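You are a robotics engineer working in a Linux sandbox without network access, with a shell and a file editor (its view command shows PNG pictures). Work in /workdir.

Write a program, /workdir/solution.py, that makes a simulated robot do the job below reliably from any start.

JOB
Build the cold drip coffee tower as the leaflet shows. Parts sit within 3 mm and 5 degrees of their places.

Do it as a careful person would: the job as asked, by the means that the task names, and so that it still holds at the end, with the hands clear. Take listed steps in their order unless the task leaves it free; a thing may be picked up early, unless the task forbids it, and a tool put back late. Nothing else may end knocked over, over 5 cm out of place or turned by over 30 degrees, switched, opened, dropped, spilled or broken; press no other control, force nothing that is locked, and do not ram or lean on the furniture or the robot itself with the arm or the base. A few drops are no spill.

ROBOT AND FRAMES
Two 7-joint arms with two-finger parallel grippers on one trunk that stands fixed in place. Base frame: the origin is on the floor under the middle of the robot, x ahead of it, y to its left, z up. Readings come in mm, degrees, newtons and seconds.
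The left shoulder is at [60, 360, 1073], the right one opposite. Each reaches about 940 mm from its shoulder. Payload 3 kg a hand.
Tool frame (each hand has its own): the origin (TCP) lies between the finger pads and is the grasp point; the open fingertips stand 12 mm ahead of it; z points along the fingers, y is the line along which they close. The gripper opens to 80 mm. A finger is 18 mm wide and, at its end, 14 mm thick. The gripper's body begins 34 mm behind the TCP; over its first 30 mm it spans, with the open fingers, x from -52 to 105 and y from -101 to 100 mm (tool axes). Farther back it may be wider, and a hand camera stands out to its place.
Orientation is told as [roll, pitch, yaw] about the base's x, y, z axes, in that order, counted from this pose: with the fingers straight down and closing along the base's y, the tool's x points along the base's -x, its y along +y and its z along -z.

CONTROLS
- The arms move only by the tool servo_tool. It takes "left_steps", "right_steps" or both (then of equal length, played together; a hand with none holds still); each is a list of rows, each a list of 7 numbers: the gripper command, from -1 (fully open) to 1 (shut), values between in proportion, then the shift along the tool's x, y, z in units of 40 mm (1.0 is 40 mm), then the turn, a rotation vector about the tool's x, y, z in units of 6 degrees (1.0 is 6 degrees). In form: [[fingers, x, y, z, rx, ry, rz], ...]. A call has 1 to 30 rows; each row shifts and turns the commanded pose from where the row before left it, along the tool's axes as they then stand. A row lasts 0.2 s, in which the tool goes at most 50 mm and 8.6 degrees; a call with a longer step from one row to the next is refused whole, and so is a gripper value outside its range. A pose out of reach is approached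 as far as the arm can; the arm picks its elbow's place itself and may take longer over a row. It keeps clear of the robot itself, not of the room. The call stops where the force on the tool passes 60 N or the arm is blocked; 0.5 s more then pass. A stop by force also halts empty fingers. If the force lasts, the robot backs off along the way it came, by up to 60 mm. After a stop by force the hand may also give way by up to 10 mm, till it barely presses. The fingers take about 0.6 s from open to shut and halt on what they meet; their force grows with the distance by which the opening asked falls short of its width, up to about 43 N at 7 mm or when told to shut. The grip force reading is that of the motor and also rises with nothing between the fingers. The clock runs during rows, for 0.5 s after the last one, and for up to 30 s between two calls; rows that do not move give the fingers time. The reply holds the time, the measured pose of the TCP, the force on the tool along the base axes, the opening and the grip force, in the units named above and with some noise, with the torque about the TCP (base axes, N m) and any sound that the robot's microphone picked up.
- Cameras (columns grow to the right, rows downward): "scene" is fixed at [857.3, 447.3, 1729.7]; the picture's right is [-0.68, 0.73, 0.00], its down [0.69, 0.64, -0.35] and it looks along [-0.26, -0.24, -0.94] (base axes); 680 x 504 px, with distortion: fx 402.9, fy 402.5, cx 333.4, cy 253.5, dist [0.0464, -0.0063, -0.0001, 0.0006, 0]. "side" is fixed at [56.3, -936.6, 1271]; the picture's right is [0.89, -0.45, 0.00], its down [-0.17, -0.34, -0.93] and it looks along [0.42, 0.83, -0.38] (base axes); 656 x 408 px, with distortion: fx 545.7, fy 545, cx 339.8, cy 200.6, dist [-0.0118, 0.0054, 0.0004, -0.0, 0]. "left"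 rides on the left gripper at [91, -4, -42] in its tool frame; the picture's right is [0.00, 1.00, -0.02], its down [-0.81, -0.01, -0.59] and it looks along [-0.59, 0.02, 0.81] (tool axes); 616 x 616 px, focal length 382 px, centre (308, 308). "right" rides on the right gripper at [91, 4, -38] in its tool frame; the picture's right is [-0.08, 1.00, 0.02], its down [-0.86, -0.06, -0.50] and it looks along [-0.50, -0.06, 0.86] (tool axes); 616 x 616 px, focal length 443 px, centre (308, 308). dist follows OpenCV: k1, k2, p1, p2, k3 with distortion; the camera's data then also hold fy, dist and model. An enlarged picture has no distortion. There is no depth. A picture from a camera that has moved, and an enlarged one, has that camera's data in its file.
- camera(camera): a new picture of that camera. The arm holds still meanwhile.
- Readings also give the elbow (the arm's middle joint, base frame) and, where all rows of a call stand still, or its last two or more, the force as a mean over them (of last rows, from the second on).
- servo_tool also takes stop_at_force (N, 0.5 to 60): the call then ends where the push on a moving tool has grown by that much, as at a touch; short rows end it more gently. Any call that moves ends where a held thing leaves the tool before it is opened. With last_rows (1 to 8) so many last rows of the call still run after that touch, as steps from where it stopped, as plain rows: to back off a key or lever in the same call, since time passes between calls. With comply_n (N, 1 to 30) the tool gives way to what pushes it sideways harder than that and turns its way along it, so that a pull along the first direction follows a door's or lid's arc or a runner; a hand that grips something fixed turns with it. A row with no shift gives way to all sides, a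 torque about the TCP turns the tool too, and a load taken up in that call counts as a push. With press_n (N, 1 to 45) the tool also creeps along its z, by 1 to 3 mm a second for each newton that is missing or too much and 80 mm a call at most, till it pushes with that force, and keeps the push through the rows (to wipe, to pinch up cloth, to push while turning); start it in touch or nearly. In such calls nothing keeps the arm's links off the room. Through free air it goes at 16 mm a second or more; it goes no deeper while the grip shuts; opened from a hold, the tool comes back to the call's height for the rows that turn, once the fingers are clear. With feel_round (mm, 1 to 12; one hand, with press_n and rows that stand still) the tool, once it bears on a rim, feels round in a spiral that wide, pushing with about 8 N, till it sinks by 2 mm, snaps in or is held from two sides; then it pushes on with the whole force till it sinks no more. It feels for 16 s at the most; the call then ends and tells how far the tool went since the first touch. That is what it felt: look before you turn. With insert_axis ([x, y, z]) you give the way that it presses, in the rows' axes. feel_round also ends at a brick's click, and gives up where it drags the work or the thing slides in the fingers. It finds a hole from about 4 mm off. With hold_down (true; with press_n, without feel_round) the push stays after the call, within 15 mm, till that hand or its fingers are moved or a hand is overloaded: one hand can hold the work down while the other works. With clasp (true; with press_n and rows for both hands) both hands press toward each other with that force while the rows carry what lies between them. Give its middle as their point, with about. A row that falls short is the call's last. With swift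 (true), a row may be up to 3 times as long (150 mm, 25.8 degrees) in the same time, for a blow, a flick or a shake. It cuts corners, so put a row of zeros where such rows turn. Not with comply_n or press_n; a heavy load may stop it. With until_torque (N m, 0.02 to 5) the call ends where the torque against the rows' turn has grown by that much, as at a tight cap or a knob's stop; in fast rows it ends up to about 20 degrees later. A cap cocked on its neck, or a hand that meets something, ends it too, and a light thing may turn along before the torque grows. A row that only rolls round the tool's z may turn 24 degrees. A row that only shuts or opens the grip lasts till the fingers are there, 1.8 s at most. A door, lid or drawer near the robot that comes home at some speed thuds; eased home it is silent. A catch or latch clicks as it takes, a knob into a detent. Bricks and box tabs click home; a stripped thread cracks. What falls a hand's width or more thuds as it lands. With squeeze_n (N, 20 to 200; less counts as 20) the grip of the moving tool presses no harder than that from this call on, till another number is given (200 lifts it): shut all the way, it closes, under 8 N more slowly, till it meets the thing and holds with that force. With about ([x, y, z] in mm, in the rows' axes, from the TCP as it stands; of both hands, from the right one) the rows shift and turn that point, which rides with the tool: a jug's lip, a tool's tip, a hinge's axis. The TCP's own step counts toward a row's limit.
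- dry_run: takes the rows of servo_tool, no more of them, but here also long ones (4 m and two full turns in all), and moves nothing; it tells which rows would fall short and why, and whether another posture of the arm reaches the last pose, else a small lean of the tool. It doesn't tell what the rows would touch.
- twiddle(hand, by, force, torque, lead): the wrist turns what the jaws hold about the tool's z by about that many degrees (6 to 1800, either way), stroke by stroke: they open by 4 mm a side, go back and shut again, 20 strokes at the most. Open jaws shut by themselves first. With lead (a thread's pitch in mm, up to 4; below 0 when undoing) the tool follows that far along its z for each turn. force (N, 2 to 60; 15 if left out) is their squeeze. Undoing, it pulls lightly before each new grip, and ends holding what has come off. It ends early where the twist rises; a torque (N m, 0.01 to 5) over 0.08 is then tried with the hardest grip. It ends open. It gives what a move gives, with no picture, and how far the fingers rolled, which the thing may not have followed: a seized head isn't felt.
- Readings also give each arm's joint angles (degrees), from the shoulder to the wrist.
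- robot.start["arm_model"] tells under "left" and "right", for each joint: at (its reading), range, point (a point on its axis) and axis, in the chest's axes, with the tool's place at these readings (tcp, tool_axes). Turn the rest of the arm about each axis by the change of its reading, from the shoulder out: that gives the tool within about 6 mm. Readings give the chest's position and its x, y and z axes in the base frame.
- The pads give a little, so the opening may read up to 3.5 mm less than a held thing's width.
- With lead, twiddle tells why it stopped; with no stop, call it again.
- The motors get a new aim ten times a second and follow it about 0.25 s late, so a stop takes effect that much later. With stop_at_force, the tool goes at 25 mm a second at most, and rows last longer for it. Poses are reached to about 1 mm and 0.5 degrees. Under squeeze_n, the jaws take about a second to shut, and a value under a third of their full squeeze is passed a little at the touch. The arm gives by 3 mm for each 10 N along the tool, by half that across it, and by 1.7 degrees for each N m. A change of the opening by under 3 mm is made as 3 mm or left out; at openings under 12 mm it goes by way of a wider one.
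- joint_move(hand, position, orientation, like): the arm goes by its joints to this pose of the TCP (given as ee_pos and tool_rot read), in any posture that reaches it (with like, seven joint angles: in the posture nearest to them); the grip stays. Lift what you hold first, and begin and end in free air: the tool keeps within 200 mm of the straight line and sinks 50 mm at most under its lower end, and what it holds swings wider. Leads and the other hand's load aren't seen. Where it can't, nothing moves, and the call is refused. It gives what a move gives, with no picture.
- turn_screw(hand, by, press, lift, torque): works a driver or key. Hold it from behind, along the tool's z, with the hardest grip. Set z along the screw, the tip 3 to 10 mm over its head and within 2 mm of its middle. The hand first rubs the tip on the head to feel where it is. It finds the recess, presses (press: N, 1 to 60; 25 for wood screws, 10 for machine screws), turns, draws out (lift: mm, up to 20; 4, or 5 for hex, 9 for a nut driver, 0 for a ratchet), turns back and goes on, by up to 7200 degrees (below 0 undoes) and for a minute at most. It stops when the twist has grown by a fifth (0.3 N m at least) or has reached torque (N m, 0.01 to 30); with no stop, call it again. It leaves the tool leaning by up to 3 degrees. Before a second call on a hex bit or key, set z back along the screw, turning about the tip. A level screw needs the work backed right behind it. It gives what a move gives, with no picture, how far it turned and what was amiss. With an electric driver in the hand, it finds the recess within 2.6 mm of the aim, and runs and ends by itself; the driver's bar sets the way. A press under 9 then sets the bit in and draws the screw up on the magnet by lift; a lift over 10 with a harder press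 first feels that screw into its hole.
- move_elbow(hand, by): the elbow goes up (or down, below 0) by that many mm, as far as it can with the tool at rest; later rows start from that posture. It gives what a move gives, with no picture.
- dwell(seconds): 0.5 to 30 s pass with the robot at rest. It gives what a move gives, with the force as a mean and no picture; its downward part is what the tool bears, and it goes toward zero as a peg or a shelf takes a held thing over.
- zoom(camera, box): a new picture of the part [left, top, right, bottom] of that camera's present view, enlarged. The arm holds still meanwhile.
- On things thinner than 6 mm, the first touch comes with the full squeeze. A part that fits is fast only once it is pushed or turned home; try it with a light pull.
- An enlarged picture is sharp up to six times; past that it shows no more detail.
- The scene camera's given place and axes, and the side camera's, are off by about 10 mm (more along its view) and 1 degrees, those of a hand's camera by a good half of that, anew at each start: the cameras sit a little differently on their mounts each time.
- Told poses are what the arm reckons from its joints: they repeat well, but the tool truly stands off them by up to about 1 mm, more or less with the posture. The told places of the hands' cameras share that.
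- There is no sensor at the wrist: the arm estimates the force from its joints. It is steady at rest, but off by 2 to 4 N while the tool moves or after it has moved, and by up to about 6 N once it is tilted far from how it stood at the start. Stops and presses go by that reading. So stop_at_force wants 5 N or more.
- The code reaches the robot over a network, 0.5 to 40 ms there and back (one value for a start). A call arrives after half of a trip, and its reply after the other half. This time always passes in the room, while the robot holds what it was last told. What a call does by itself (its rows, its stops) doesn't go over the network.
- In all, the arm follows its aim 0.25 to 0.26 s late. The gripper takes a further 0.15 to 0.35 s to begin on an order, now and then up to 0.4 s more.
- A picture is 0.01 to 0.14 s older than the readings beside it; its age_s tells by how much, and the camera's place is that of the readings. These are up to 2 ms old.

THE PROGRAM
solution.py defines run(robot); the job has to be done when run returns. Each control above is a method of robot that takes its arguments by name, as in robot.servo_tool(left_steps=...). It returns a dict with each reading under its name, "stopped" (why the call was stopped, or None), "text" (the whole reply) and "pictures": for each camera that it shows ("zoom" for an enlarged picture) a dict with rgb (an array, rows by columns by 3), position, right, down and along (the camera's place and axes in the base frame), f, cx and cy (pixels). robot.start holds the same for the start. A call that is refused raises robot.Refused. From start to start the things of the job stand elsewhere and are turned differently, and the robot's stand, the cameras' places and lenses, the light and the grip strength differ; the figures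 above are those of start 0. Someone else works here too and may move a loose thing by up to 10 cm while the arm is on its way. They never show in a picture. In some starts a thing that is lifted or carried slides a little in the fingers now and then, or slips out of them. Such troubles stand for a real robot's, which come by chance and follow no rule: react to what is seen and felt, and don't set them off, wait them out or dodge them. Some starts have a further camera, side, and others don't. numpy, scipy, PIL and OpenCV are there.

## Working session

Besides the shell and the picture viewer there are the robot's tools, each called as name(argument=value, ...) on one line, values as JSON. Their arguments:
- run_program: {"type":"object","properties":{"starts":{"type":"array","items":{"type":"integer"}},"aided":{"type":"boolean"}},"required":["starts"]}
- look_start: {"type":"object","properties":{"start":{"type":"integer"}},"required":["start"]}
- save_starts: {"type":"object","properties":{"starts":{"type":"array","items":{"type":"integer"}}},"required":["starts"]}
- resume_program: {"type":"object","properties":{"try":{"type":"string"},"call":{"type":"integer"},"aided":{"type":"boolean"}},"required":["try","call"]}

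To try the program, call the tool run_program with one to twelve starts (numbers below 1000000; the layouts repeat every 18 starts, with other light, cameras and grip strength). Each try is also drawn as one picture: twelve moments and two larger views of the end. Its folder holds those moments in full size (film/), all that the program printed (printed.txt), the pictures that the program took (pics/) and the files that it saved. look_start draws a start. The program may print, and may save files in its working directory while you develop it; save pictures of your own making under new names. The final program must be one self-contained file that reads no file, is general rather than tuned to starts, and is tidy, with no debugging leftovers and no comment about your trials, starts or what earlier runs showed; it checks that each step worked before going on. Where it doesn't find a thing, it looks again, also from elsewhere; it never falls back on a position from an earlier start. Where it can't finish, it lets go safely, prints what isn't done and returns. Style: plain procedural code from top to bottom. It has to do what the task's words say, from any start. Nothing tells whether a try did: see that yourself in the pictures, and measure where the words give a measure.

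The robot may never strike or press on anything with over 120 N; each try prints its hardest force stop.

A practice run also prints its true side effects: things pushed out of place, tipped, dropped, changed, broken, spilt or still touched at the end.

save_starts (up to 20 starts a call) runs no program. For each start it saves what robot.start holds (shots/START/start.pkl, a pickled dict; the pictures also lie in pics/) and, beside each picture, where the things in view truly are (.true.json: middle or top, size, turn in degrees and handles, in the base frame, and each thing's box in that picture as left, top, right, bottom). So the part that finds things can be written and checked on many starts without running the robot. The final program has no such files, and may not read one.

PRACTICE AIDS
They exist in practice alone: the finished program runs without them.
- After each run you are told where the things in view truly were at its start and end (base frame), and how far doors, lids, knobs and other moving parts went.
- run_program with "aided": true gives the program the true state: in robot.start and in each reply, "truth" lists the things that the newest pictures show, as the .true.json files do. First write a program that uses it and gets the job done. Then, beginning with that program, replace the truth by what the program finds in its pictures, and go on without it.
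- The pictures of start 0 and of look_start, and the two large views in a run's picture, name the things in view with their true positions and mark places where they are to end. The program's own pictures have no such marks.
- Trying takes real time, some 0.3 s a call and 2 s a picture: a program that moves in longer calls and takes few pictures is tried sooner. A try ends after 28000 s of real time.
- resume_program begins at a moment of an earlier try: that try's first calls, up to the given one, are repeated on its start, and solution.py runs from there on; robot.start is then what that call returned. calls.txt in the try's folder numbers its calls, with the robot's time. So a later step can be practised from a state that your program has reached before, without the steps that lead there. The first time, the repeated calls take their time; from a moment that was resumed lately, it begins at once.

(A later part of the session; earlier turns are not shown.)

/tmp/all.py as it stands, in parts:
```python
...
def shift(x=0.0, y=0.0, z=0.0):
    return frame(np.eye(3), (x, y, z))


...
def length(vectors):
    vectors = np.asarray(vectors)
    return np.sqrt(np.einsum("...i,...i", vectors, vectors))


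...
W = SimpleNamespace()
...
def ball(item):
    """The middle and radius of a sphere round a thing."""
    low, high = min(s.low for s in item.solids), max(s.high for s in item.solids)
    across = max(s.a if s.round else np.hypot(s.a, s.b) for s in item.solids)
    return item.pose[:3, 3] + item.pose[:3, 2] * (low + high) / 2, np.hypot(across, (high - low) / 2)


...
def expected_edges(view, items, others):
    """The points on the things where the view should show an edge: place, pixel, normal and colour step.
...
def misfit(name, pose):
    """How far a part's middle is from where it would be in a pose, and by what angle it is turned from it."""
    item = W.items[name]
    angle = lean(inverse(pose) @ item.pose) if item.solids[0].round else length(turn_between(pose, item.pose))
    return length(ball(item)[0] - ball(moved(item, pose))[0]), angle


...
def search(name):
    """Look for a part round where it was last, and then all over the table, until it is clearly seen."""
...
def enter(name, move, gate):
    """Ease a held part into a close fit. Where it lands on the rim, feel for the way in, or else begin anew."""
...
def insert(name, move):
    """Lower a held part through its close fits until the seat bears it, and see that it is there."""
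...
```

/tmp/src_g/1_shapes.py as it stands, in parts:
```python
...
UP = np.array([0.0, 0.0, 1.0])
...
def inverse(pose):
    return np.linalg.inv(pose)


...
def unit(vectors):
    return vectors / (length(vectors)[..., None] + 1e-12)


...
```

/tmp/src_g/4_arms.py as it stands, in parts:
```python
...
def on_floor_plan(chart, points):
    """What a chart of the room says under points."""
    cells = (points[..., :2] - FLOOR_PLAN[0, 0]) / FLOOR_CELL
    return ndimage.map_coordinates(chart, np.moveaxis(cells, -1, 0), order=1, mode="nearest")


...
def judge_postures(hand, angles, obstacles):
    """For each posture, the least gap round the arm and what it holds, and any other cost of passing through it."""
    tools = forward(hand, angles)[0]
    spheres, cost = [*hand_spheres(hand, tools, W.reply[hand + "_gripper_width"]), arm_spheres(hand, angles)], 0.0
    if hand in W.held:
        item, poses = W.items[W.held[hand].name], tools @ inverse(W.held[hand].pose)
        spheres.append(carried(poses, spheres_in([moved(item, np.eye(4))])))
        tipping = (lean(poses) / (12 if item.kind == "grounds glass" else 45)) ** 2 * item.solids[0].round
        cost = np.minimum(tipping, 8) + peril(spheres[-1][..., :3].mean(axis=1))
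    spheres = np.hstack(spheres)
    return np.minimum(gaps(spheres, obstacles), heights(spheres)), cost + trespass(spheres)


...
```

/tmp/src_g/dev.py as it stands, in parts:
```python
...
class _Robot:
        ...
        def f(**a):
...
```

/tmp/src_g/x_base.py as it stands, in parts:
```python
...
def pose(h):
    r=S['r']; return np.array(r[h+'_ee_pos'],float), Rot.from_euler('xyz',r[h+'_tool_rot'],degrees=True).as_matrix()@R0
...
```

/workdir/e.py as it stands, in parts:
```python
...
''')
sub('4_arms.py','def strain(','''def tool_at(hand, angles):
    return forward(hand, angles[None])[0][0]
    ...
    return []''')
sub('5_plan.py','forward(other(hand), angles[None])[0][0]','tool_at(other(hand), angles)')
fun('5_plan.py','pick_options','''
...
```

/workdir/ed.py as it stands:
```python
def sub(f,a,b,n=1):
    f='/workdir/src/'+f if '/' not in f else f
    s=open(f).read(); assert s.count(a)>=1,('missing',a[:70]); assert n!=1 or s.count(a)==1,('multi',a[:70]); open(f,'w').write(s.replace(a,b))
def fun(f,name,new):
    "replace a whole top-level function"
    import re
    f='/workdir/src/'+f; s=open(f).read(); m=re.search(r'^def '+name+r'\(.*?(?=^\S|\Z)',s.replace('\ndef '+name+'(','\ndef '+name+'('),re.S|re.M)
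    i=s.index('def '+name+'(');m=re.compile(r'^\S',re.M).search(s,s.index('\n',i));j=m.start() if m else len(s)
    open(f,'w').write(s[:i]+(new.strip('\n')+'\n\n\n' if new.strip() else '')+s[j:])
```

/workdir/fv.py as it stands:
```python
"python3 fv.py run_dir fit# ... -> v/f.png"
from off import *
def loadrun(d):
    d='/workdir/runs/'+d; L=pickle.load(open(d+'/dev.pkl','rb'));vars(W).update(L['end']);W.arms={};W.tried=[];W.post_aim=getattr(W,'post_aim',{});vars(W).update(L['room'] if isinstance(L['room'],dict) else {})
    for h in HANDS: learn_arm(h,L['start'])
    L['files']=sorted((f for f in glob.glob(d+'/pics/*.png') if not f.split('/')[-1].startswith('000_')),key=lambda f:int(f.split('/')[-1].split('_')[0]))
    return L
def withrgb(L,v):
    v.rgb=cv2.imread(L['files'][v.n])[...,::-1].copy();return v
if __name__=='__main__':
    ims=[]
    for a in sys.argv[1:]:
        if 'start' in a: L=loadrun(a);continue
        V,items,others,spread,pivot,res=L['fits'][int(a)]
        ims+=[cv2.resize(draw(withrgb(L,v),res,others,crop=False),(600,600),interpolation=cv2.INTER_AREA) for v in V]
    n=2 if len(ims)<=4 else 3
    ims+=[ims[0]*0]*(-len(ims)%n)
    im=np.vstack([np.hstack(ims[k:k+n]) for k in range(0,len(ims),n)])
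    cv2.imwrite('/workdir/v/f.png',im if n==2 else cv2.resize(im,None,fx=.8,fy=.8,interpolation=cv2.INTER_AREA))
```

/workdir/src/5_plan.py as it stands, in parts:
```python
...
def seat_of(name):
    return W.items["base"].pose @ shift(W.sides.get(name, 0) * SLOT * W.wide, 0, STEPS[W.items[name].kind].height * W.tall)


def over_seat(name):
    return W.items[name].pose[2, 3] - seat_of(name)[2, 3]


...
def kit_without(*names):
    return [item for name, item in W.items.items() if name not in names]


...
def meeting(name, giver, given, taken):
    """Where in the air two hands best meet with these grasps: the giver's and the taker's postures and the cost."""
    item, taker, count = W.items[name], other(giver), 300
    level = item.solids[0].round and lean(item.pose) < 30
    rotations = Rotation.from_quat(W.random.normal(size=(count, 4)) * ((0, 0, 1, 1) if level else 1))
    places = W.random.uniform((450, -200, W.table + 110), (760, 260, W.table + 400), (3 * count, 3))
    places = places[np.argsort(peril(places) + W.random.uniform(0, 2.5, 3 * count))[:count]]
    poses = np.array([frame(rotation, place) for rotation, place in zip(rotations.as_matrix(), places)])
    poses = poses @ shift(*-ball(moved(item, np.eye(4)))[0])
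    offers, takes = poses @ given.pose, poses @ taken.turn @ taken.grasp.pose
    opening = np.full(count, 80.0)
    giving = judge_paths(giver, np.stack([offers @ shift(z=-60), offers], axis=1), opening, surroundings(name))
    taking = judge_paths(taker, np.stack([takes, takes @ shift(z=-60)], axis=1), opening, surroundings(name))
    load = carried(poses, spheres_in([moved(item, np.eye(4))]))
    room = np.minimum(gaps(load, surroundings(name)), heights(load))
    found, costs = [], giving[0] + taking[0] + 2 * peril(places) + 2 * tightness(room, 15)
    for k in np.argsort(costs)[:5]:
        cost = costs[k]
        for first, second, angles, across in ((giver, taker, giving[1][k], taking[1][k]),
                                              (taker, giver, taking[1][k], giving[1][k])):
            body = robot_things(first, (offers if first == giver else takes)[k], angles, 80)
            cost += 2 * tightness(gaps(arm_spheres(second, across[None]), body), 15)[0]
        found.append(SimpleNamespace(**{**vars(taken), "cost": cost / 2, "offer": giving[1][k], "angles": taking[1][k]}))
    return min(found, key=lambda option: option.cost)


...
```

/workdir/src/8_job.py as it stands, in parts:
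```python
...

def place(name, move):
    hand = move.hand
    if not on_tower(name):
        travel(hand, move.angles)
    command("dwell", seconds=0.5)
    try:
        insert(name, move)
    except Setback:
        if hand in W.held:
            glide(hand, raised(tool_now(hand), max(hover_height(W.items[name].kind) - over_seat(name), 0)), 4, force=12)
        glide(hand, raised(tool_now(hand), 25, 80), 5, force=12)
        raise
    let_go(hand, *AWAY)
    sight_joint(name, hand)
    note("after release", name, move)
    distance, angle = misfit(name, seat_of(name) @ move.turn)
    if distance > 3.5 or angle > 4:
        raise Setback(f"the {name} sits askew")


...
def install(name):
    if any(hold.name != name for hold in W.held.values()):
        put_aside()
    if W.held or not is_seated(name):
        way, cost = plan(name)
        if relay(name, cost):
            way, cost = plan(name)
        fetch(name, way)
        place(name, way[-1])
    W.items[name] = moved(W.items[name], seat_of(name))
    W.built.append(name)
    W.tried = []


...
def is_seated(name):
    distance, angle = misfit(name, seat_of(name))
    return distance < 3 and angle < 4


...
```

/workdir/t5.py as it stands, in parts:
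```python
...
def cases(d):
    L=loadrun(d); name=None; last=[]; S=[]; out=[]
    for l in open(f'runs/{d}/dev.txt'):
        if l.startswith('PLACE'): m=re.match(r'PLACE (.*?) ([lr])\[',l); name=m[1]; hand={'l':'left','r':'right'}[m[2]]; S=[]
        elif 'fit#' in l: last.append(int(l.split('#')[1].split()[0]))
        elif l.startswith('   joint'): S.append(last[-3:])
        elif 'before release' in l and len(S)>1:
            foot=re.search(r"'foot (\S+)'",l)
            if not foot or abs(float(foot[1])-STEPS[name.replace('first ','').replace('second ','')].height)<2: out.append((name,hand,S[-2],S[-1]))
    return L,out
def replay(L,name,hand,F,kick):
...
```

```bash
cd /workdir && export OMP_NUM_THREADS=1 && cat > /tmp/q.py <<'E'
import sys; sys.path.insert(0,'/workdir')
from fv import *
ims=[]
for d,k in (('029_start107',15),('029_start114',49),('027_start37',29),('033_start119',None),('033_start127',None),('027_start63',21)):
    L=loadrun(d)
    if k is None:
        import re; k=int(re.search('fir#(\d+)',[l for l in open('/tmp/a1.txt') if l.startswith(d[9:]+' ')][0])[1])
    V,items,others,spread,pivot,res=L['fits'][k-1]; v=withrgb(L,V[0])
    e=expected_edges(v,res,others)
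    im=(255*(v.rgb[...,::-1]/255.)**0.6).astype('uint8').copy()
    lo,hi=e.pixels.min(0),e.pixels.max(0);c=(lo+hi)/2;h=max((hi-lo).max()/2+25,60)
    M=np.array([[1,0,h-c[0]],[0,1,h-c[1]]])*240/h
    im=cv2.warpAffine(im,M,(480,480),flags=cv2.INTER_CUBIC)
    for p in e.pixels[::2]: cv2.circle(im,tuple((M@[*p,1]).round().astype(int)),1,(0,255,0),-1)
    ims.append(im);print(d,v.camera,unit((inverse(res[0].pose)@v.pose)[:3,3]))
cv2.imwrite('/workdir/v/f.png',np.vstack([np.hstack(ims[:3]),np.hstack(ims[3:])]))
E
python3 /tmp/q.py 2>&1 | grep -v Warn; grep -n '"base"' -A4 src/1_shapes.py | head -12
```

```text
  import re; k=int(re.search('fir#(\d+)',[l for l in open('/tmp/a1.txt') if l.startswith(d[9:]+' ')][0])[1])
029_start107 scene [0.07 0.15 0.99]
029_start114 scene [-0.2  -0.06  0.98]
027_start37 scene [-0.21  0.18  0.96]
033_start119 scene [-0.3   0.08  0.95]
033_start127 scene [-0.21  0.23  0.95]
027_start63 scene [-0.28  0.04  0.96]
92:    "base": [box(85, 55, 2, 28, "dark", slots(20.5, 6, 28) + [drum(30.5, 23, 28)], bevel=1), box(70, 40, 0, 2)],
93-    "upright": [box(6, 20, 0, 23, "pale", bevel=1.5), box(6, 30, 20.2, 114.7, "pale", bevel=1),
94-                box(6, 17, 111, 211, "pale", bevel=2.5), box(6, 10, 206, 231, "pale", bevel=3)],
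95-    "carafe": [drum(29.8, 1, 50, "glass", [drum(27.5, 4, 50)]), drum(30.3, 22, 42, "teal", [drum(29.9, 22, 42)]),
96-               drum(28.5, 50, 58, "blur"), drum(26, 58, 67, "blur"), drum(24.3, 67, 86.5, "glass", [drum(21.8, 67, 86.5)])],
```

View /workdir/v/f.png

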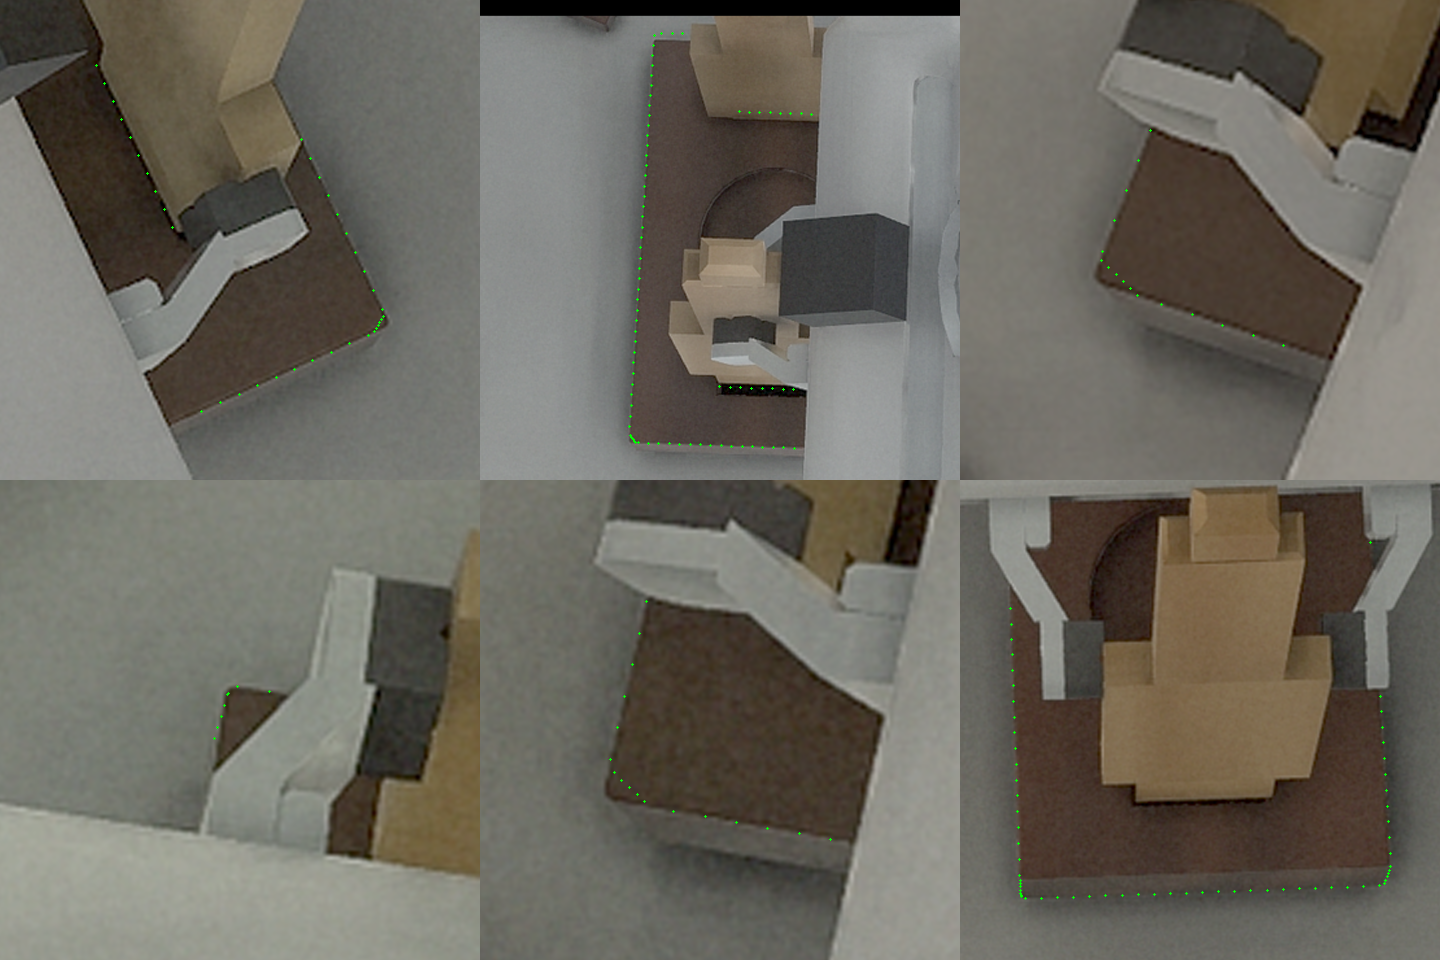

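```bash
cd /workdir && sed -n '62,231p' src/1_shapes.py
```

```text
    return Rotation.from_matrix(a[:3, :3].T @ b[:3, :3]).as_rotvec(degrees=True)


def lean(pose):
    """The angle between a pose's z axis and the vertical."""
    return np.degrees(np.arccos(np.clip(pose[..., 2, 2], -1, 1)))


# ---------------------------------------------------------------------------------------------
# The kit. Each shape stands as in the tower, with its origin in the middle of its underside.
# Widths and heights are proportions: their two scales are measured in the survey.
# ---------------------------------------------------------------------------------------------

def box(half_x, half_y, low, high, stuff=None, holes=(), x=0.0, bevel=0.0):
    return SimpleNamespace(round=False, a=half_x, b=half_y, low=low, high=high, stuff=stuff, holes=holes, x=x,
                           bevel=bevel)


def drum(radius, low, high, stuff=None, holes=()):
    return SimpleNamespace(**{**vars(box(radius, radius, low, high, stuff, holes)), "round": True})


SLOT = 58.0


def slots(half_y, low, high):
    return [box(6.5, half_y, low, high, x=side * SLOT) for side in (-1, 1)]


SHAPES = {
    "base": [box(85, 55, 2, 28, "dark", slots(20.5, 6, 28) + [drum(30.5, 23, 28)], bevel=1), box(70, 40, 0, 2)],
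    "upright": [box(6, 20, 0, 23, "pale", bevel=1.5), box(6, 30, 20.2, 114.7, "pale", bevel=1),
                box(6, 17, 111, 211, "pale", bevel=2.5), box(6, 10, 206, 231, "pale", bevel=3)],
    "carafe": [drum(29.8, 1, 50, "glass", [drum(27.5, 4, 50)]), drum(30.3, 22, 42, "teal", [drum(29.9, 22, 42)]),
               drum(28.5, 50, 58, "blur"), drum(26, 58, 67, "blur"), drum(24.3, 67, 86.5, "glass", [drum(21.8, 67, 86.5)])],
    "pale shelf": [box(80, 30, 0, 14, "pale", slots(17.5, 0, 14) + [drum(19.5, 0, 14)], bevel=1)],
    "grounds glass": [drum(19, 0.5, 15.5, "teal"), drum(27, 12, 62, "glass", [drum(24.5, 15, 62)]),
                      drum(24.2, 15.5, 42, "coffee")],
    "shower screen": [drum(22.4, 0.3, 2.7, "sieve"), drum(3.5, 2.7, 28, "steel")],
    "dark shelf": [box(80, 30, 0, 14, "dark", slots(10.5, 0, 14) + [drum(22.5, 0, 14)], bevel=1)],
    "water tank": [drum(22, 0.5, 16, "teal", [drum(5.5, 0.5, 16)]), drum(31, 12, 88, "glass", [drum(28.3, 15, 88)])],
    "drip valve": [drum(2, 0, 9, "brass"), drum(5, 9, 24, "brass"), drum(9, 24, 28, "brass"), drum(3, 28, 108, "steel"),
                   drum(6, 108, 127.3, "brass")],
    "tank lid": [drum(27.5, 0.5, 7, "teal", [drum(6.8, 0.5, 7)]), drum(31, 7, 19, "dark", [drum(6.8, 7, 19)])],
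    "valve holder": [box(27.5, 27.5, 0, 28, "pale", [drum(5.5, 4, 28)], bevel=1)],
}

# Colours, as multiples of the colour of the table top.
COLOURS = {"pale": (1.3, 0.98, 0.55), "dark": (0.5, 0.33, 0.27), "teal": (0.12, 0.6, 0.62),
           "coffee": (0.38, 0.26, 0.23), "brass": (1.3, 0.98, 0.25), "glass": (1.1, 1.25, 1.23),
           "steel": (1.1, 1.1, 1.1), "sieve": (0.9, 0.9, 0.9), "pad": (0.3, 0.3, 0.3), "finger": (1.05, 1.05, 1.05)}
CLEARNESS = {"glass": 0.45, "blur": np.nan}

# All that is known of the robot and the room. It is filled anew by each run.
W = SimpleNamespace()


def scaled(solid, wide, tall):
    return SimpleNamespace(round=solid.round, a=solid.a * wide, b=solid.b * wide, x=solid.x * wide,
                           low=solid.low * tall, high=solid.high * tall, stuff=solid.stuff, bevel=solid.bevel * wide,
                           holes=[scaled(hole, wide, tall) for hole in solid.holes])


def thing(solids, pose, kind=None):
    return SimpleNamespace(solids=solids, pose=pose, kind=kind)


def part(kind, pose):
    return thing([scaled(solid, W.wide, W.tall) for solid in SHAPES[kind]], pose, kind)


def moved(item, pose):
    return thing(item.solids, pose, item.kind)


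def ball(item):
    """The middle and radius of a sphere round a thing."""
    low, high = min(s.low for s in item.solids), max(s.high for s in item.solids)
    across = max(s.a if s.round else np.hypot(s.a, s.b) for s in item.solids)
    return item.pose[:3, 3] + item.pose[:3, 2] * (low + high) / 2, np.hypot(across, (high - low) / 2)


def solid_distance(solid, points):
    """Signed distances from points, in the solid's frame, to the solid."""
    x, y = points[..., 0] - solid.x, points[..., 1]
    gaps = [abs(points[..., 2] - (solid.low + solid.high) / 2) - (solid.high - solid.low) / 2]
    gaps += [np.hypot(x, y) - solid.a] if solid.round else [abs(x) - solid.a, abs(y) - solid.b]
    result = np.sqrt(sum(np.maximum(gap, 0) ** 2 for gap in gaps)) + np.minimum(np.max(gaps, axis=0), 0)
    for hole in solid.holes:
        if hole.a > 15 and hole.low == solid.low and not solid.round:
            result = np.maximum(result, hole.a - np.hypot(x, y))
    return result


def ray_span(solid, eye, rays):
    """Where rays from the eye enter and leave a solid, its holes aside. They miss where enter >= leave."""
    eye, half_z = eye - (solid.x, 0, (solid.low + solid.high) / 2), (solid.high - solid.low) / 2
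    slabs, enter, leave = [(UP, half_z)], -np.inf, np.inf
    if solid.round:
        flat = rays[:, 0] ** 2 + rays[:, 1] ** 2
        middle = -(rays[:, :2] @ eye[:2]) / flat
        half = np.sqrt(np.maximum(middle ** 2 - (eye[:2] @ eye[:2] - solid.a ** 2) / flat, 0))
        enter, leave = middle - half, middle + half
    else:
        for axis, half in zip(np.eye(3), (solid.a, solid.b)):
            slabs += [(axis, half)] + [(axis + side * UP, half + half_z - solid.bevel) for side in (-1, 1) if solid.bevel]
    for normal, half in slabs:
        speed = rays @ normal
        middle, spread = -(eye @ normal) / speed, abs(half / speed)
        enter, leave = np.maximum(enter, middle - spread), np.minimum(leave, middle + spread)
    return np.maximum(enter, 0), leave


def render(items, eye, rays):
    """The depth of the first opaque hit along each ray and the colour to expect there (nan if unknown)."""
    depth, colour, panes = np.full(len(rays), np.inf), np.ones((len(rays), 3)), []
    for item in items:
        middle, radius = ball(item)
        near = np.flatnonzero(length(middle - eye) ** 2 - (rays @ (middle - eye)) ** 2 < radius ** 2)
        local_eye, local_rays = (eye - item.pose[:3, 3]) @ item.pose[:3, :3], rays[near] @ item.pose[:3, :3] + 1e-9
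        for solid in item.solids if len(near) else ():
            enter, leave = ray_span(solid, local_eye, local_rays)
            hit, far_wall, light = enter, leave, np.ones(len(near))
            for hole in solid.holes:
                start, end = ray_span(hole, local_eye, local_rays)
                into = (start < end) & (start < enter + 1e-4)
                hit, far_wall = np.where(into, end, hit), np.where(start < end, end, enter)
                if hole.a < 10 and solid.stuff != "teal":
                    light[into & (end > enter + 4)] = 0.4
            if solid.stuff in CLEARNESS:
                for wall in (np.where(hit == enter, enter, leave), far_wall):
                    panes.append((near, np.where(wall < leave - 1e-4, wall, np.inf), solid.stuff))
                continue
            in_front, met = enter < depth[near], hit < np.minimum(leave - 1e-4, depth[near])
            depth[near[met]], colour[near[met]] = hit[met], COLOURS.get(solid.stuff, np.nan)
            colour[near[in_front]] *= light[in_front, None]
    for near, wall, stuff in panes:
        behind = near[wall < depth[near]]
        colour[behind] = CLEARNESS[stuff] * (colour[behind] - COLOURS["glass"]) + COLOURS["glass"]
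    return depth, colour


def outline(solid, eye, spacing):
    """Points and directions along the edges and contours of a solid and its holes, in its frame."""
    points, ways, lines = [], [], []
    if solid.round:
        angles = np.linspace(0, 2 * np.pi, int(2 * np.pi * solid.a / spacing) + 8, endpoint=False)
        for z in (solid.low, solid.high):
            points.append(np.c_[solid.a * np.cos(angles), solid.a * np.sin(angles), np.full(len(angles), z)])
            ways.append(np.c_[-np.sin(angles), np.cos(angles), 0 * angles])
        spread = np.arccos(min(1.0, solid.a / (np.hypot(eye[0], eye[1]) + 1e-9)))
        angles = np.arctan2(eye[1], eye[0]) + np.array([-spread, spread])
        corners = solid.a * np.c_[np.cos(angles), np.sin(angles)]
    else:
        for inset in sorted({solid.bevel, 0.0}, reverse=True):
            corners = np.array([(-1, -1), (1, -1), (1, 1), (-1, 1)]) * (solid.a - inset, solid.b - inset) + (solid.x, 0)
            levels = solid.low + solid.bevel - inset, solid.high - solid.bevel + inset
            lines += [((*corners[k - 1], z), (*corners[k], z)) for k in range(4) for z in levels]
    lines += [((*corner, solid.low + solid.bevel), (*corner, solid.high - solid.bevel)) for corner in corners]
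    for start, end in np.array(lines, float):
        count = int(length(end - start) / spacing) + 1
        points.append(start + ((np.arange(count) + 0.5) / count)[:, None] * (end - start))
        ways.append(np.tile(unit(end - start), (count, 1)))
    for hole in solid.holes:
        hole_points, hole_ways = outline(hole, eye, spacing)
        points.append(hole_points)
        ways.append(hole_ways)
    return np.vstack(points), np.vstack(ways)
```

```bash
cd /workdir && export OMP_NUM_THREADS=1 && python3 - <<'E'
from ed import *
sub('1_shapes.py','''def render(items''','''def sheen(solid, points, rays):
    """How much of the table the faces of a dark box mirror at these points: most when seen at a grazing angle."""
    outside = abs(points - (0, 0, (solid.low + solid.high) / 2)) - (solid.a, solid.b, (solid.high - solid.low) / 2)
    return np.interp(abs(rays[np.arange(len(rays)), outside.argmax(axis=1)]), (0.18, 0.42), (0.8, 0))


def render(items''')
sub('1_shapes.py','''            colour[near[in_front]] *=''','''            if solid.stuff == "dark" and not solid.round:
                mirrored = sheen(solid, local_eye + enter[met, None] * local_rays[met], local_rays[met])
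                colour[near[met]] += mirrored[:, None] * (1 - colour[near[met]])
            colour[near[in_front]] *=''')
E
R1=$(cd runs; ls -d 027_start{37,63,65} 028_start{66,76,77} 029_start{101,107,109} 033_start{118,119,121,122,127,132}); python3 t5.py $R1 > /tmp/a2.txt &
cat t1.py | head -30; wait;  paste <(cut -d']' -f1-2 /tmp/a1.txt | head -15) <(cut -d']' -f1-2 /tmp/a2.txt| head -15) | sed 's/[a-z]*#[0-9]* //g'; paste <(tail -9 /tmp/a1.txt| sed 's/mean.*rms//') <(tail -9 /tmp/a2.txt | sed 's/.*rms//')
```

```text
from off import *
for s in map(int,sys.argv[1:]):
    t=time.time();V=load(s);pts=calibrate(V);t1=time.time();find_table(V);z0=W.table;measure_kit(V);t2=time.time()
    T=truth(s);b=[t for t in T if t['name']=='tower base'][0];u=[t for t in T if t['name']=='tower upright'][0]
    print(s,len(V),'pts',len(pts),'table %.1f %.1f / %d'%(z0,W.table,b['foot_top_z'][0]),'wide %.3f/%.3f tall %.3f/%.3f'%(W.wide,b['size'][0]/170,W.tall,u['size'][2]/231),'t %.1f %.1f'%(t1-t,t2-t1))
    things=[];lf=find_leaflet(pts);o=['leaf w %.0f top %.0f'%(2*lf.solids[0].b,(lf.pose@shift(z=lf.solids[0].high))[2,3]-W.table)]
    for kind in ['base','upright','upright','pale shelf','dark shelf','valve holder','tank lid','grounds glass','water tank','carafe','shower screen']:
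        r=locate(V,kind,things,90 if kind=='upright' else 0);things.append(r.items[0])
        c=ball(r.items[0])[0];tt=[np.array(t['centre']) for t in T if t['name']==NAMES.get(kind,kind).replace('valve holder','drip valve')]
        e=min([(c-x)[:2] for x in tt],key=length)
        o.append('%s %.1f'%(kind[:2],length(e)))
    print('   ','; '.join(o),'t %.1f'%(time.time()-t2))
    for v in V: del v.features
    pickle.dump((dict(vars(W)),V,things,pts),open(f'/tmp/sv{s}.pkl','wb'))
37 [ 0.8 3.1 -1.2] [-1.  2.6 0. 	37 [ 2.7 3.6 -1.9] [-0.8 3. -0.2
63 [-3.  1.3 1.3] [ 0.9 -0.4 0. 	63 [-3.1 1.7 1.6] [ 0.8 -0.5 0. 
65 [ 2.1 -3.2 -2.8] [-0.  0.1 -0.1	65 [ 1.6 -3.5 -1.9] [0.3 1.2 0.3
66 [-1.3 2.2 2.5] [-1.  0.3 1.4	66 [-2.7 5.4 3.6] [-1.7 -0.7 0.8
76 [-0.8 -1.  1.1] [-1.  1.4 2.2	76 [-1.4 -0.6 1.5] [-1.9 1.1 1.9
77 [ 0.7 0.3 -0.4] [-0.7 -2. -1. 	77 [ 0.7 0.3 -0.4] [-0. -0.6 0. 
101 [-0.9 2.4 -0.5] [-0.7 -0.6 0.3	101 [ 2.9 2.6 -1.5] [-0.7 -0.1 0.2
107 [2.8 4.1 0.9] [-1.5 -2.6 -1.4	107 [4.2 5.2 1.8] [-1.5 -3.2 -1.6
109 [ 0.7 1.5 -1.8] [-0.4 0.4 -0.7	109 [ 4.8 2.9 -2.7] [-0.5 0.4 -0.7
118 [1.3 2.6 1.1] [0.6 1.2 1.2	118 [2.1 3.6 1.6] [0.3 1.1 1.4
119 [-1. -3.2 -0.4] [-0.7 0.1 0.6	119 [-2.2 -5.6 0.2] [-0.7 0.2 0.7
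121 [-0.3 0.1 0.4] [-0.2 0.1 0.1	121 [-0.5 0.1 0.5] [-0.2 0.1 0.1
122 [ 2.1 1.5 -0.3] [ 0.5 -0.6 0.7	122 [ 2.2 1.3 -0.3] [ 0.3 -0.3 0.9
127 [ 1.9 2.3 -1.4] [-0.8 -0.2 0.3	127 [ 4.9 3.4 -2.2] [-0.7 -0.7 0.5
132 [ 0.3 -0.8 1.6] [-0.2 -0.1 0.6	132 [ 1.4 -1.5 1. ] [-0.1 -0.2 0.4
upright  [1.24 1.81 1.19]	 [2.1  2.48 1.39]
carafe  [0.41 0.73 1.31]	 [0.44 0.78 1.28]
pale shelf  [0.38 0.47 0.46]	 [0.41 0.47 0.45]
grounds glass  [0.59 0.54 0.48]	 [0.59 0.54 0.48]
shower screen  [0.78 0.83 0.67]	 [0.76 0.83 0.67]
dark shelf  [0.73 0.6  0.5 ]	 [0.74 0.63 0.54]
water tank  [0.73 0.96 0.44]	 [0.76 1.05 0.58]
drip valve  [0.44 0.64 0.8 ]	 [0.51 0.57 0.84]
tank lid  [0.62 0.5  0.9 ]	 [0.59 0.51 0.93]
```

```bash
cd /workdir && export OMP_NUM_THREADS=1 && cat > t14.py <<'E'
"replay the first sightings of an upright from the PLACE state; errors against truth (base, part centre, relative), in base axes"
from t5 import *
if sys.argv[1]=='0': off.sheen=lambda s,p,r:np.zeros(len(r))
E=[]
for d in sys.argv[2:]:
    L=loadrun(d);row=[];last=[];n=0
    for l in open(f'runs/{d}/dev.txt'):
        if l.startswith('PLACE'):
            m=re.match(r'PLACE (.*?) ([lr])\[.*state (\d+)',l); name=m[1]; hand={'l':'left','r':'right'}[m[2]]; n=0; S=L['states'][int(m[3])][3]
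        elif 'fit#' in l: last.append(int(l.split('#')[1].split()[0]))
        elif l.startswith('   joint'):
            n+=1
            if n==2 and 'upright' in name and len(row)<2:
                F=last[-3:];W.random=np.random.default_rng(1)
                base=[o for o in L['fits'][F[0]][2] if o.kind=='base'][0]
                replay(L,name,hand,F,(S['items']['base'].pose-base.pose)[:3,3])
                T=[t for k in F for t in L['truths'].get(L['fits'][k][0][0].n,[])]
                e=[min([ball(W.items[nm])[0]-t['centre'] for t in T if W.items[nm].kind in t['name']] or [np.full(3,np.nan)],key=length)@base.pose[:3,:3] for nm in ('base',name)]
                row.append('%s %s'%(e[0].round(1),(e[1]-e[0]).round(1)));E.append([e[0],e[1]-e[0]])
    print(d[9:],' | '.join(row).replace('  ',' '))
print(np.sqrt(np.nanmean(np.square(E),0)))
E
R1=$(cd runs; ls -d 027_start{37,63,65} 028_start{66,77,78} 029_start{101,107,109,114} 033_start{118,119,122,127,132}); python3 t14.py 0 $R1 > /tmp/b0.txt & python3 t14.py 1 $R1 > /tmp/b1.txt; wait; cat /tmp/b0.txt /tmp/b1.txt
```

```text
37 [-1.5 0.4 0. ] [ 0.8 -0.2 -0.8] | [-0.5 0.8 -0.2] [-0.3 -0.6 0.1]
63 [ 1.3 -0.5 0.3] [-2.1 0.6 0.3] | [-0.2 -0.2 0.2] [-0.1 0.5 -0.2]
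65 [-0.6 3.3 0.4] [ 0.6 -3.5 -2.2] | [ 0.4 -0.1 0. ] [-0.6 -0.1 0.1]
66 [ 2.9 -0.4 -0.9] [-2.9 1.  1.8] | [ 0.6 0.9 -0.6] [0.3 0.3 0.5]
77 [-0. -0.2 -0.3] [-0.4 -0.1 -0.5] | [-0.4 0.3 -0.4] [ 0.7 -0.6 -0.1]
78 [ 1.2 -1.6 2.2] [-0.6 0.6 1.1] | [ 1.4 -1.3 2.6] [-0.1 1.  1.2]
101 [ 0.6 -1.2 0.3] [-0.2 1.3 -0.2] | [0.4 0.1 0.3] [ 0.7 -0.3 0.6]
107 [ 0.1 0.2 -0.2] [0.5 0.2 0.7] | [ 1.  1.1 -0. ] [-1.6 -0.6 0.5]
109 [-0.4 0.1 -0.1] [-0.2 0.1 0.1] | [-0.9 0. -0.1] [ 0.5 0.5 -0.8]
114 [-0.4 0.4 0. ] [-0.1 0.1 -0.2] | [ 1.  0.7 -0.3] [-1.3 -0.7 1.1]
118 [-0.2 -1.6 -1.9] [0. 1.2 1.5] | [ 0.1 0.1 -1.8] [ 0.3 -0.4 1.1]
119 [0.6 3.7 0.7] [ 0.1 -3.9 -0.2] | [ 0.6 -0.4 0.6] [0.2 0.5 0.6]
122 [-0.1 -0.3 1.1] [-0.6 -0.2 -0.6] | [-1.  0.8 0.9] [ 0.3 -1.2 0.7]
127 [-0.8 0.3 -0.3] [ 1.  0.5 -1.1] | [ 0.2 0.8 -0.6] [ 0.2 -0.1 0.2]
132 [ 0.7 -0.6 -1.1] [-0.7 0.9 2.2] | [-0.4 0.2 -0.8] [0.1 0.5 1.1]
[[0.89 1.14 0.93]
 [0.87 1.14 0.95]]
37 [-3.2 -0.3 0.2] [ 2.6 0.5 -1.2] | [-0.8 0.5 -0.1] [-0.1 -0.3 -0.2]
63 [ 1.2 -0.7 0.2] [-1.9 0.8 0.5] | [-0.2 -0.2 0.3] [-0.2 0.5 -0.2]
65 [-0.4 3.7 0.2] [ 0.3 -3.8 -1.4] | [-0.1 -0.4 -0.2] [-0.2 0.1 0.5]
66 [ 3.3 -2.8 -1.1] [-3.6 3.6 2.2] | [ 1.2 1.5 -0.3] [-0.4 -0.6 -0.1]
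77 [-0. -0.2 -0.3] [-0.4 -0.1 -0.5] | [-0.4 0.3 -0.4] [ 0.6 -0.7 -0.1]
78 [-0. -1.3 2.6] [ 0.7 0.5 -0. ] | [ 1. -1.3 2.7] [0.3 1. 0.8]
101 [ 1.4 -1.  0.3] [-1.  1.1 -0.1] | [ 0.4 -0.2 0.4] [0.8 0.2 0.4]
107 [-1.8 -1.9 -0.7] [2.6 2.3 2.3] | [1.2 2.7 0.2] [-2.2 -2.4 -0.5]
109 [-5.5 -2.9 0.6] [ 5.5 3.3 -2.5] | [-0.8 0. -0.1] [ 0.5 0.5 -0.8]
114 [-0.4 0.3 0. ] [-0.  0.4 -0.3] | [ 0.9 0.6 -0.2] [-1.2 -0.5 0.8]
118 [-0.9 -2.4 -2.2] [0.7 2. 2. ] | [ 0.4 0.2 -1.8] [-0. -0.5 1.3]
119 [0.8 5.3 0.7] [-0.3 -5.6 0.3] | [ 0.7 -0.5 0.7] [0.1 0.8 0.6]
122 [-0.1 -0.3 1.1] [-0.7 -0.1 -0.5] | [-0.8 0.5 0.9] [ 0.1 -0.9 0.8]
127 [-3.7 -1.3 -0. ] [ 4.2 2.1 -1.9] | [ 0.3 0.8 -0.5] [ 0.2 -0.1 0.2]
132 [-0.4 0. -0.9] [0.5 0. 1.6] | [-0.5 0. -0.8] [0.1 0.4 1. ]
[[1.65 1.69 0.99]
 [1.72 1.79 1.11]]
```

```bash
cd /workdir && export OMP_NUM_THREADS=1 && python3 - <<'E'
from ed import *
sub('1_shapes.py','''    outside = abs(points - (0, 0, (solid.low + solid.high) / 2)) - (solid.a, solid.b, (solid.high - solid.low) / 2)
''','''    middle = (solid.low + solid.high) / 2
    outside = abs(points - middle * UP) - (solid.a, solid.b, solid.high - solid.bevel - middle)
''')
E
python3 t14.py 1 $(cd runs; ls -d 027_start{37,63,65} 028_start{66,77,78} 029_start101) > /tmp/b0.txt & python3 t14.py 1 $(cd runs; ls -d 029_start{107,109,114} 033_start{118,119,122,127,132}) > /tmp/b1.txt; wait; cat /tmp/b0.txt /tmp/b1.txt
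```

```text
37 [-0.8 1.2 -0.2] [-0.2 -1.  0.3] | [-0.7 0.8 -0.2] [-0.2 -0.6 0.2]
63 [-0.1 -0.4 0.3] [-0.2 0.4 1. ] | [-0.2 -0.2 0.2] [-0.1 0.5 -0.2]
65 [ 0.2 0.4 -0.2] [-0.6 -0.4 0.7] | [ 0. -0.4 -0.2] [-0.3 0.1 0.5]
66 [ 0.8 0.9 -0.5] [-0.3 -0.3 0.6] | [ 0.5 0.9 -0.6] [0.3 0.4 0.6]
77 [-0. -0.2 -0.3] [-0.4 -0.1 -0.6] | [-0.4 0.1 -0.4] [ 0.7 -0.5 0. ]
78 [ 1. -1.4 2.2] [-0.4 0.6 0.9] | [ 1. -1.3 2.7] [0.3 1.1 0.9]
101 [ 0.5 -0.4 0.4] [-0.2 0.5 -0.1] | [0.4 0. 0.3] [ 0.7 -0.1 0.4]
[[0.59 0.77 0.98]
 [0.39 0.56 0.58]]
107 [ 0.3 0.5 -0.2] [ 0.2 -0.2 0.5] | [1.2 1.3 0. ] [-1.9 -0.9 0.2]
109 [-0.3 0.1 -0.1] [-0.3 0.1 0.2] | [-0.9 -0. -0.1] [ 0.6 0.5 -0.9]
114 [-0.4 0.4 0. ] [-0.1 0.2 -0.3] | [ 1.  0.7 -0.3] [-1.2 -0.6 1.1]
118 [ 0.2 0. -1.8] [-0.8 -0.5 1.3] | [ 0.1 0.1 -1.8] [ 0.2 -0.4 1.3]
119 [1.3 0.4 0.7] [-0.8 -0.6 0.4] | [ 0.7 -0.3 0.6] [0.1 0.3 0.6]
122 [-0.2 -0.  1.2] [-0.5 -0.5 -0.6] | [-0.9 0.7 0.8] [ 0.2 -1.  0.8]
127 [-0.3 0.7 -0.4] [ 0.4 0. -0.1] | [ 0.1 0.8 -0.6] [ 0.2 -0.1 0.1]
132 [-0.2 -0.1 -0.9] [0.3 0.2 1.6] | [-0.2 0.3 -0.9] [-0.1 0.1 1.4]
[[0.66 0.54 0.84]
 [0.68 0.5  0.86]]
```

```bash
cd /workdir && export OMP_NUM_THREADS=1; mkdir -p /tmp/svbak && cp /tmp/sv*.pkl /tmp/svbak/; python3 t1.py 0 1 3 6 10 > /tmp/b0.txt & python3 t1.py 8 11 12 14 16 > /tmp/b1.txt; wait; cat /tmp/b0.txt /tmp/b1.txt | cut -c1-170
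```

```text
0 12 pts 2087 table 687.3 690.2 / 691 wide 0.918/0.924 tall 0.932/0.935 t 3.8 12.2
    leaf w 438 top 287; ba 0.7; up 0.9; up 0.5; pa 0.6; da 0.0; va 0.3; ta 0.3; gr 0.8; wa 0.6; ca 0.5; sh 0.8 t 21.6
1 12 pts 2142 table 636.3 638.9 / 639 wide 0.897/0.900 tall 0.908/0.909 t 3.6 12.4
    leaf w 390 top 262; ba 0.5; up 0.2; up 0.3; pa 0.1; da 0.8; va 0.2; ta 0.4; gr 0.3; wa 0.5; ca 0.7; sh 0.3 t 21.1
3 12 pts 2488 table 752.2 752.8 / 753 wide 1.059/1.065 tall 1.112/1.117 t 3.3 13.5
    leaf w 476 top 313; ba 1.0; up 0.5; up 0.6; pa 0.5; da 0.7; va 0.5; ta 0.5; gr 0.5; wa 0.5; ca 1.6; sh 5.7 t 20.6
6 12 pts 2358 table 836.4 836.2 / 837 wide 1.013/1.012 tall 1.040/1.039 t 2.9 11.0
    leaf w 491 top 279; ba 0.1; up 0.5; up 1.2; pa 0.2; da 0.8; va 1.1; ta 0.9; gr 1.0; wa 1.2; ca 0.7; sh 0.3 t 18.9
10 12 pts 2185 table 703.2 705.7 / 707 wide 0.895/0.894 tall 0.979/0.987 t 2.6 11.3
    leaf w 423 top 255; ba 1.3; up 0.4; up 0.7; pa 0.6; da 1.2; va 0.6; ta 1.1; gr 1.2; wa 0.5; ca 1.7; sh 4.9 t 19.4
8 12 pts 2702 table 802.2 803.3 / 804 wide 1.064/1.065 tall 1.001/1.004 t 4.4 12.8
    leaf w 434 top 287; ba 1.2; up 1.0; up 0.8; pa 0.9; da 0.7; va 0.5; ta 1.2; gr 0.4; wa 0.5; ca 2.5; sh 0.8 t 22.5
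11 12 pts 2696 table 771.3 774.5 / 774 wide 0.897/0.900 tall 0.911/0.913 t 3.2 12.3
    leaf w 448 top 266; ba 0.5; up 0.2; up 0.1; pa 0.8; da 0.2; va 0.2; ta 0.4; gr 0.9; wa 0.8; ca 1.7; sh 0.7 t 21.0
12 12 pts 1640 table 715.0 718.8 / 719 wide 0.878/0.882 tall 0.871/0.874 t 3.2 11.9
    leaf w 425 top 289; ba 1.2; up 0.5; up 0.8; pa 1.3; da 0.8; va 1.3; ta 0.5; gr 0.7; wa 1.1; ca 2.4; sh 1.2 t 18.1
14 12 pts 2759 table 713.9 717.4 / 718 wide 0.940/0.941 tall 0.883/0.887 t 3.4 11.3
    leaf w 427 top 284; ba 0.7; up 0.8; up 1.0; pa 0.5; da 0.7; va 1.0; ta 0.5; gr 0.6; wa 0.5; ca 0.4; sh 0.8 t 18.9
16 12 pts 1950 table 837.2 839.8 / 840 wide 0.989/0.994 tall 1.132/1.134 t 2.6 11.7
    leaf w 491 top 287; ba 0.7; up 0.2; up 0.3; pa 0.5; da 0.7; va 0.3; ta 0.8; gr 0.4; wa 0.6; ca 1.0; sh 1.3 t 20.4
```

```bash
cd /workdir && export OMP_NUM_THREADS=1 && python3 - <<'E'
from ed import *
fun('4_arms.py','peril','''
def peril(name, middles):
    """The cost of holding a part where it would fall far, miss the table or land on glass if it slipped."""
    over_glass = sum(np.maximum(1 - length(middles[..., :2] - item.pose[:2, 3]) / 130, 0)
                     for item in kit_without(name, *W.built) if any(solid.stuff == "glass" for solid in item.solids))
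    fall = (middles[..., 2] - W.table) / 250
    return np.maximum(70 - on_floor_plan(W.inward, middles), 0) / 45 + fall * (1 + 2 * over_glass)
''')
sub('4_arms.py','peril(spheres[-1]','peril(W.held[hand].name, spheres[-1]')
sub('5_plan.py','peril(places)','peril(name, places)',0)
fun('8_job.py','is_seated','')
sub('8_job.py','''def place(name, move):''','''def is_seated(name, turned=np.eye(4)):
    """Whether a part is in its seat. It cannot truly be lower than that, whatever the cameras say."""
    distance, angle = misfit(name, shift(z=np.clip(over_seat(name), -3, 0)) @ seat_of(name) @ turned)
    return distance < 3.3 and angle < 4


def place(name, move):''')
sub('8_job.py','''    distance, angle = misfit(name, seat_of(name) @ move.turn)
    if distance > 3.5 or angle > 4:
''','''    if not is_seated(name, move.turn):
''')
E
./build.sh; python3 t3.py 3 2>&1 | tail -3 | cut -c1-300
```

```text
2113 solution.py
3 fi 5>; se 2; ca 4; pa 7>; gr 5; sh 5; da 6; wa 1; dr 1; ta 3 t 12
```

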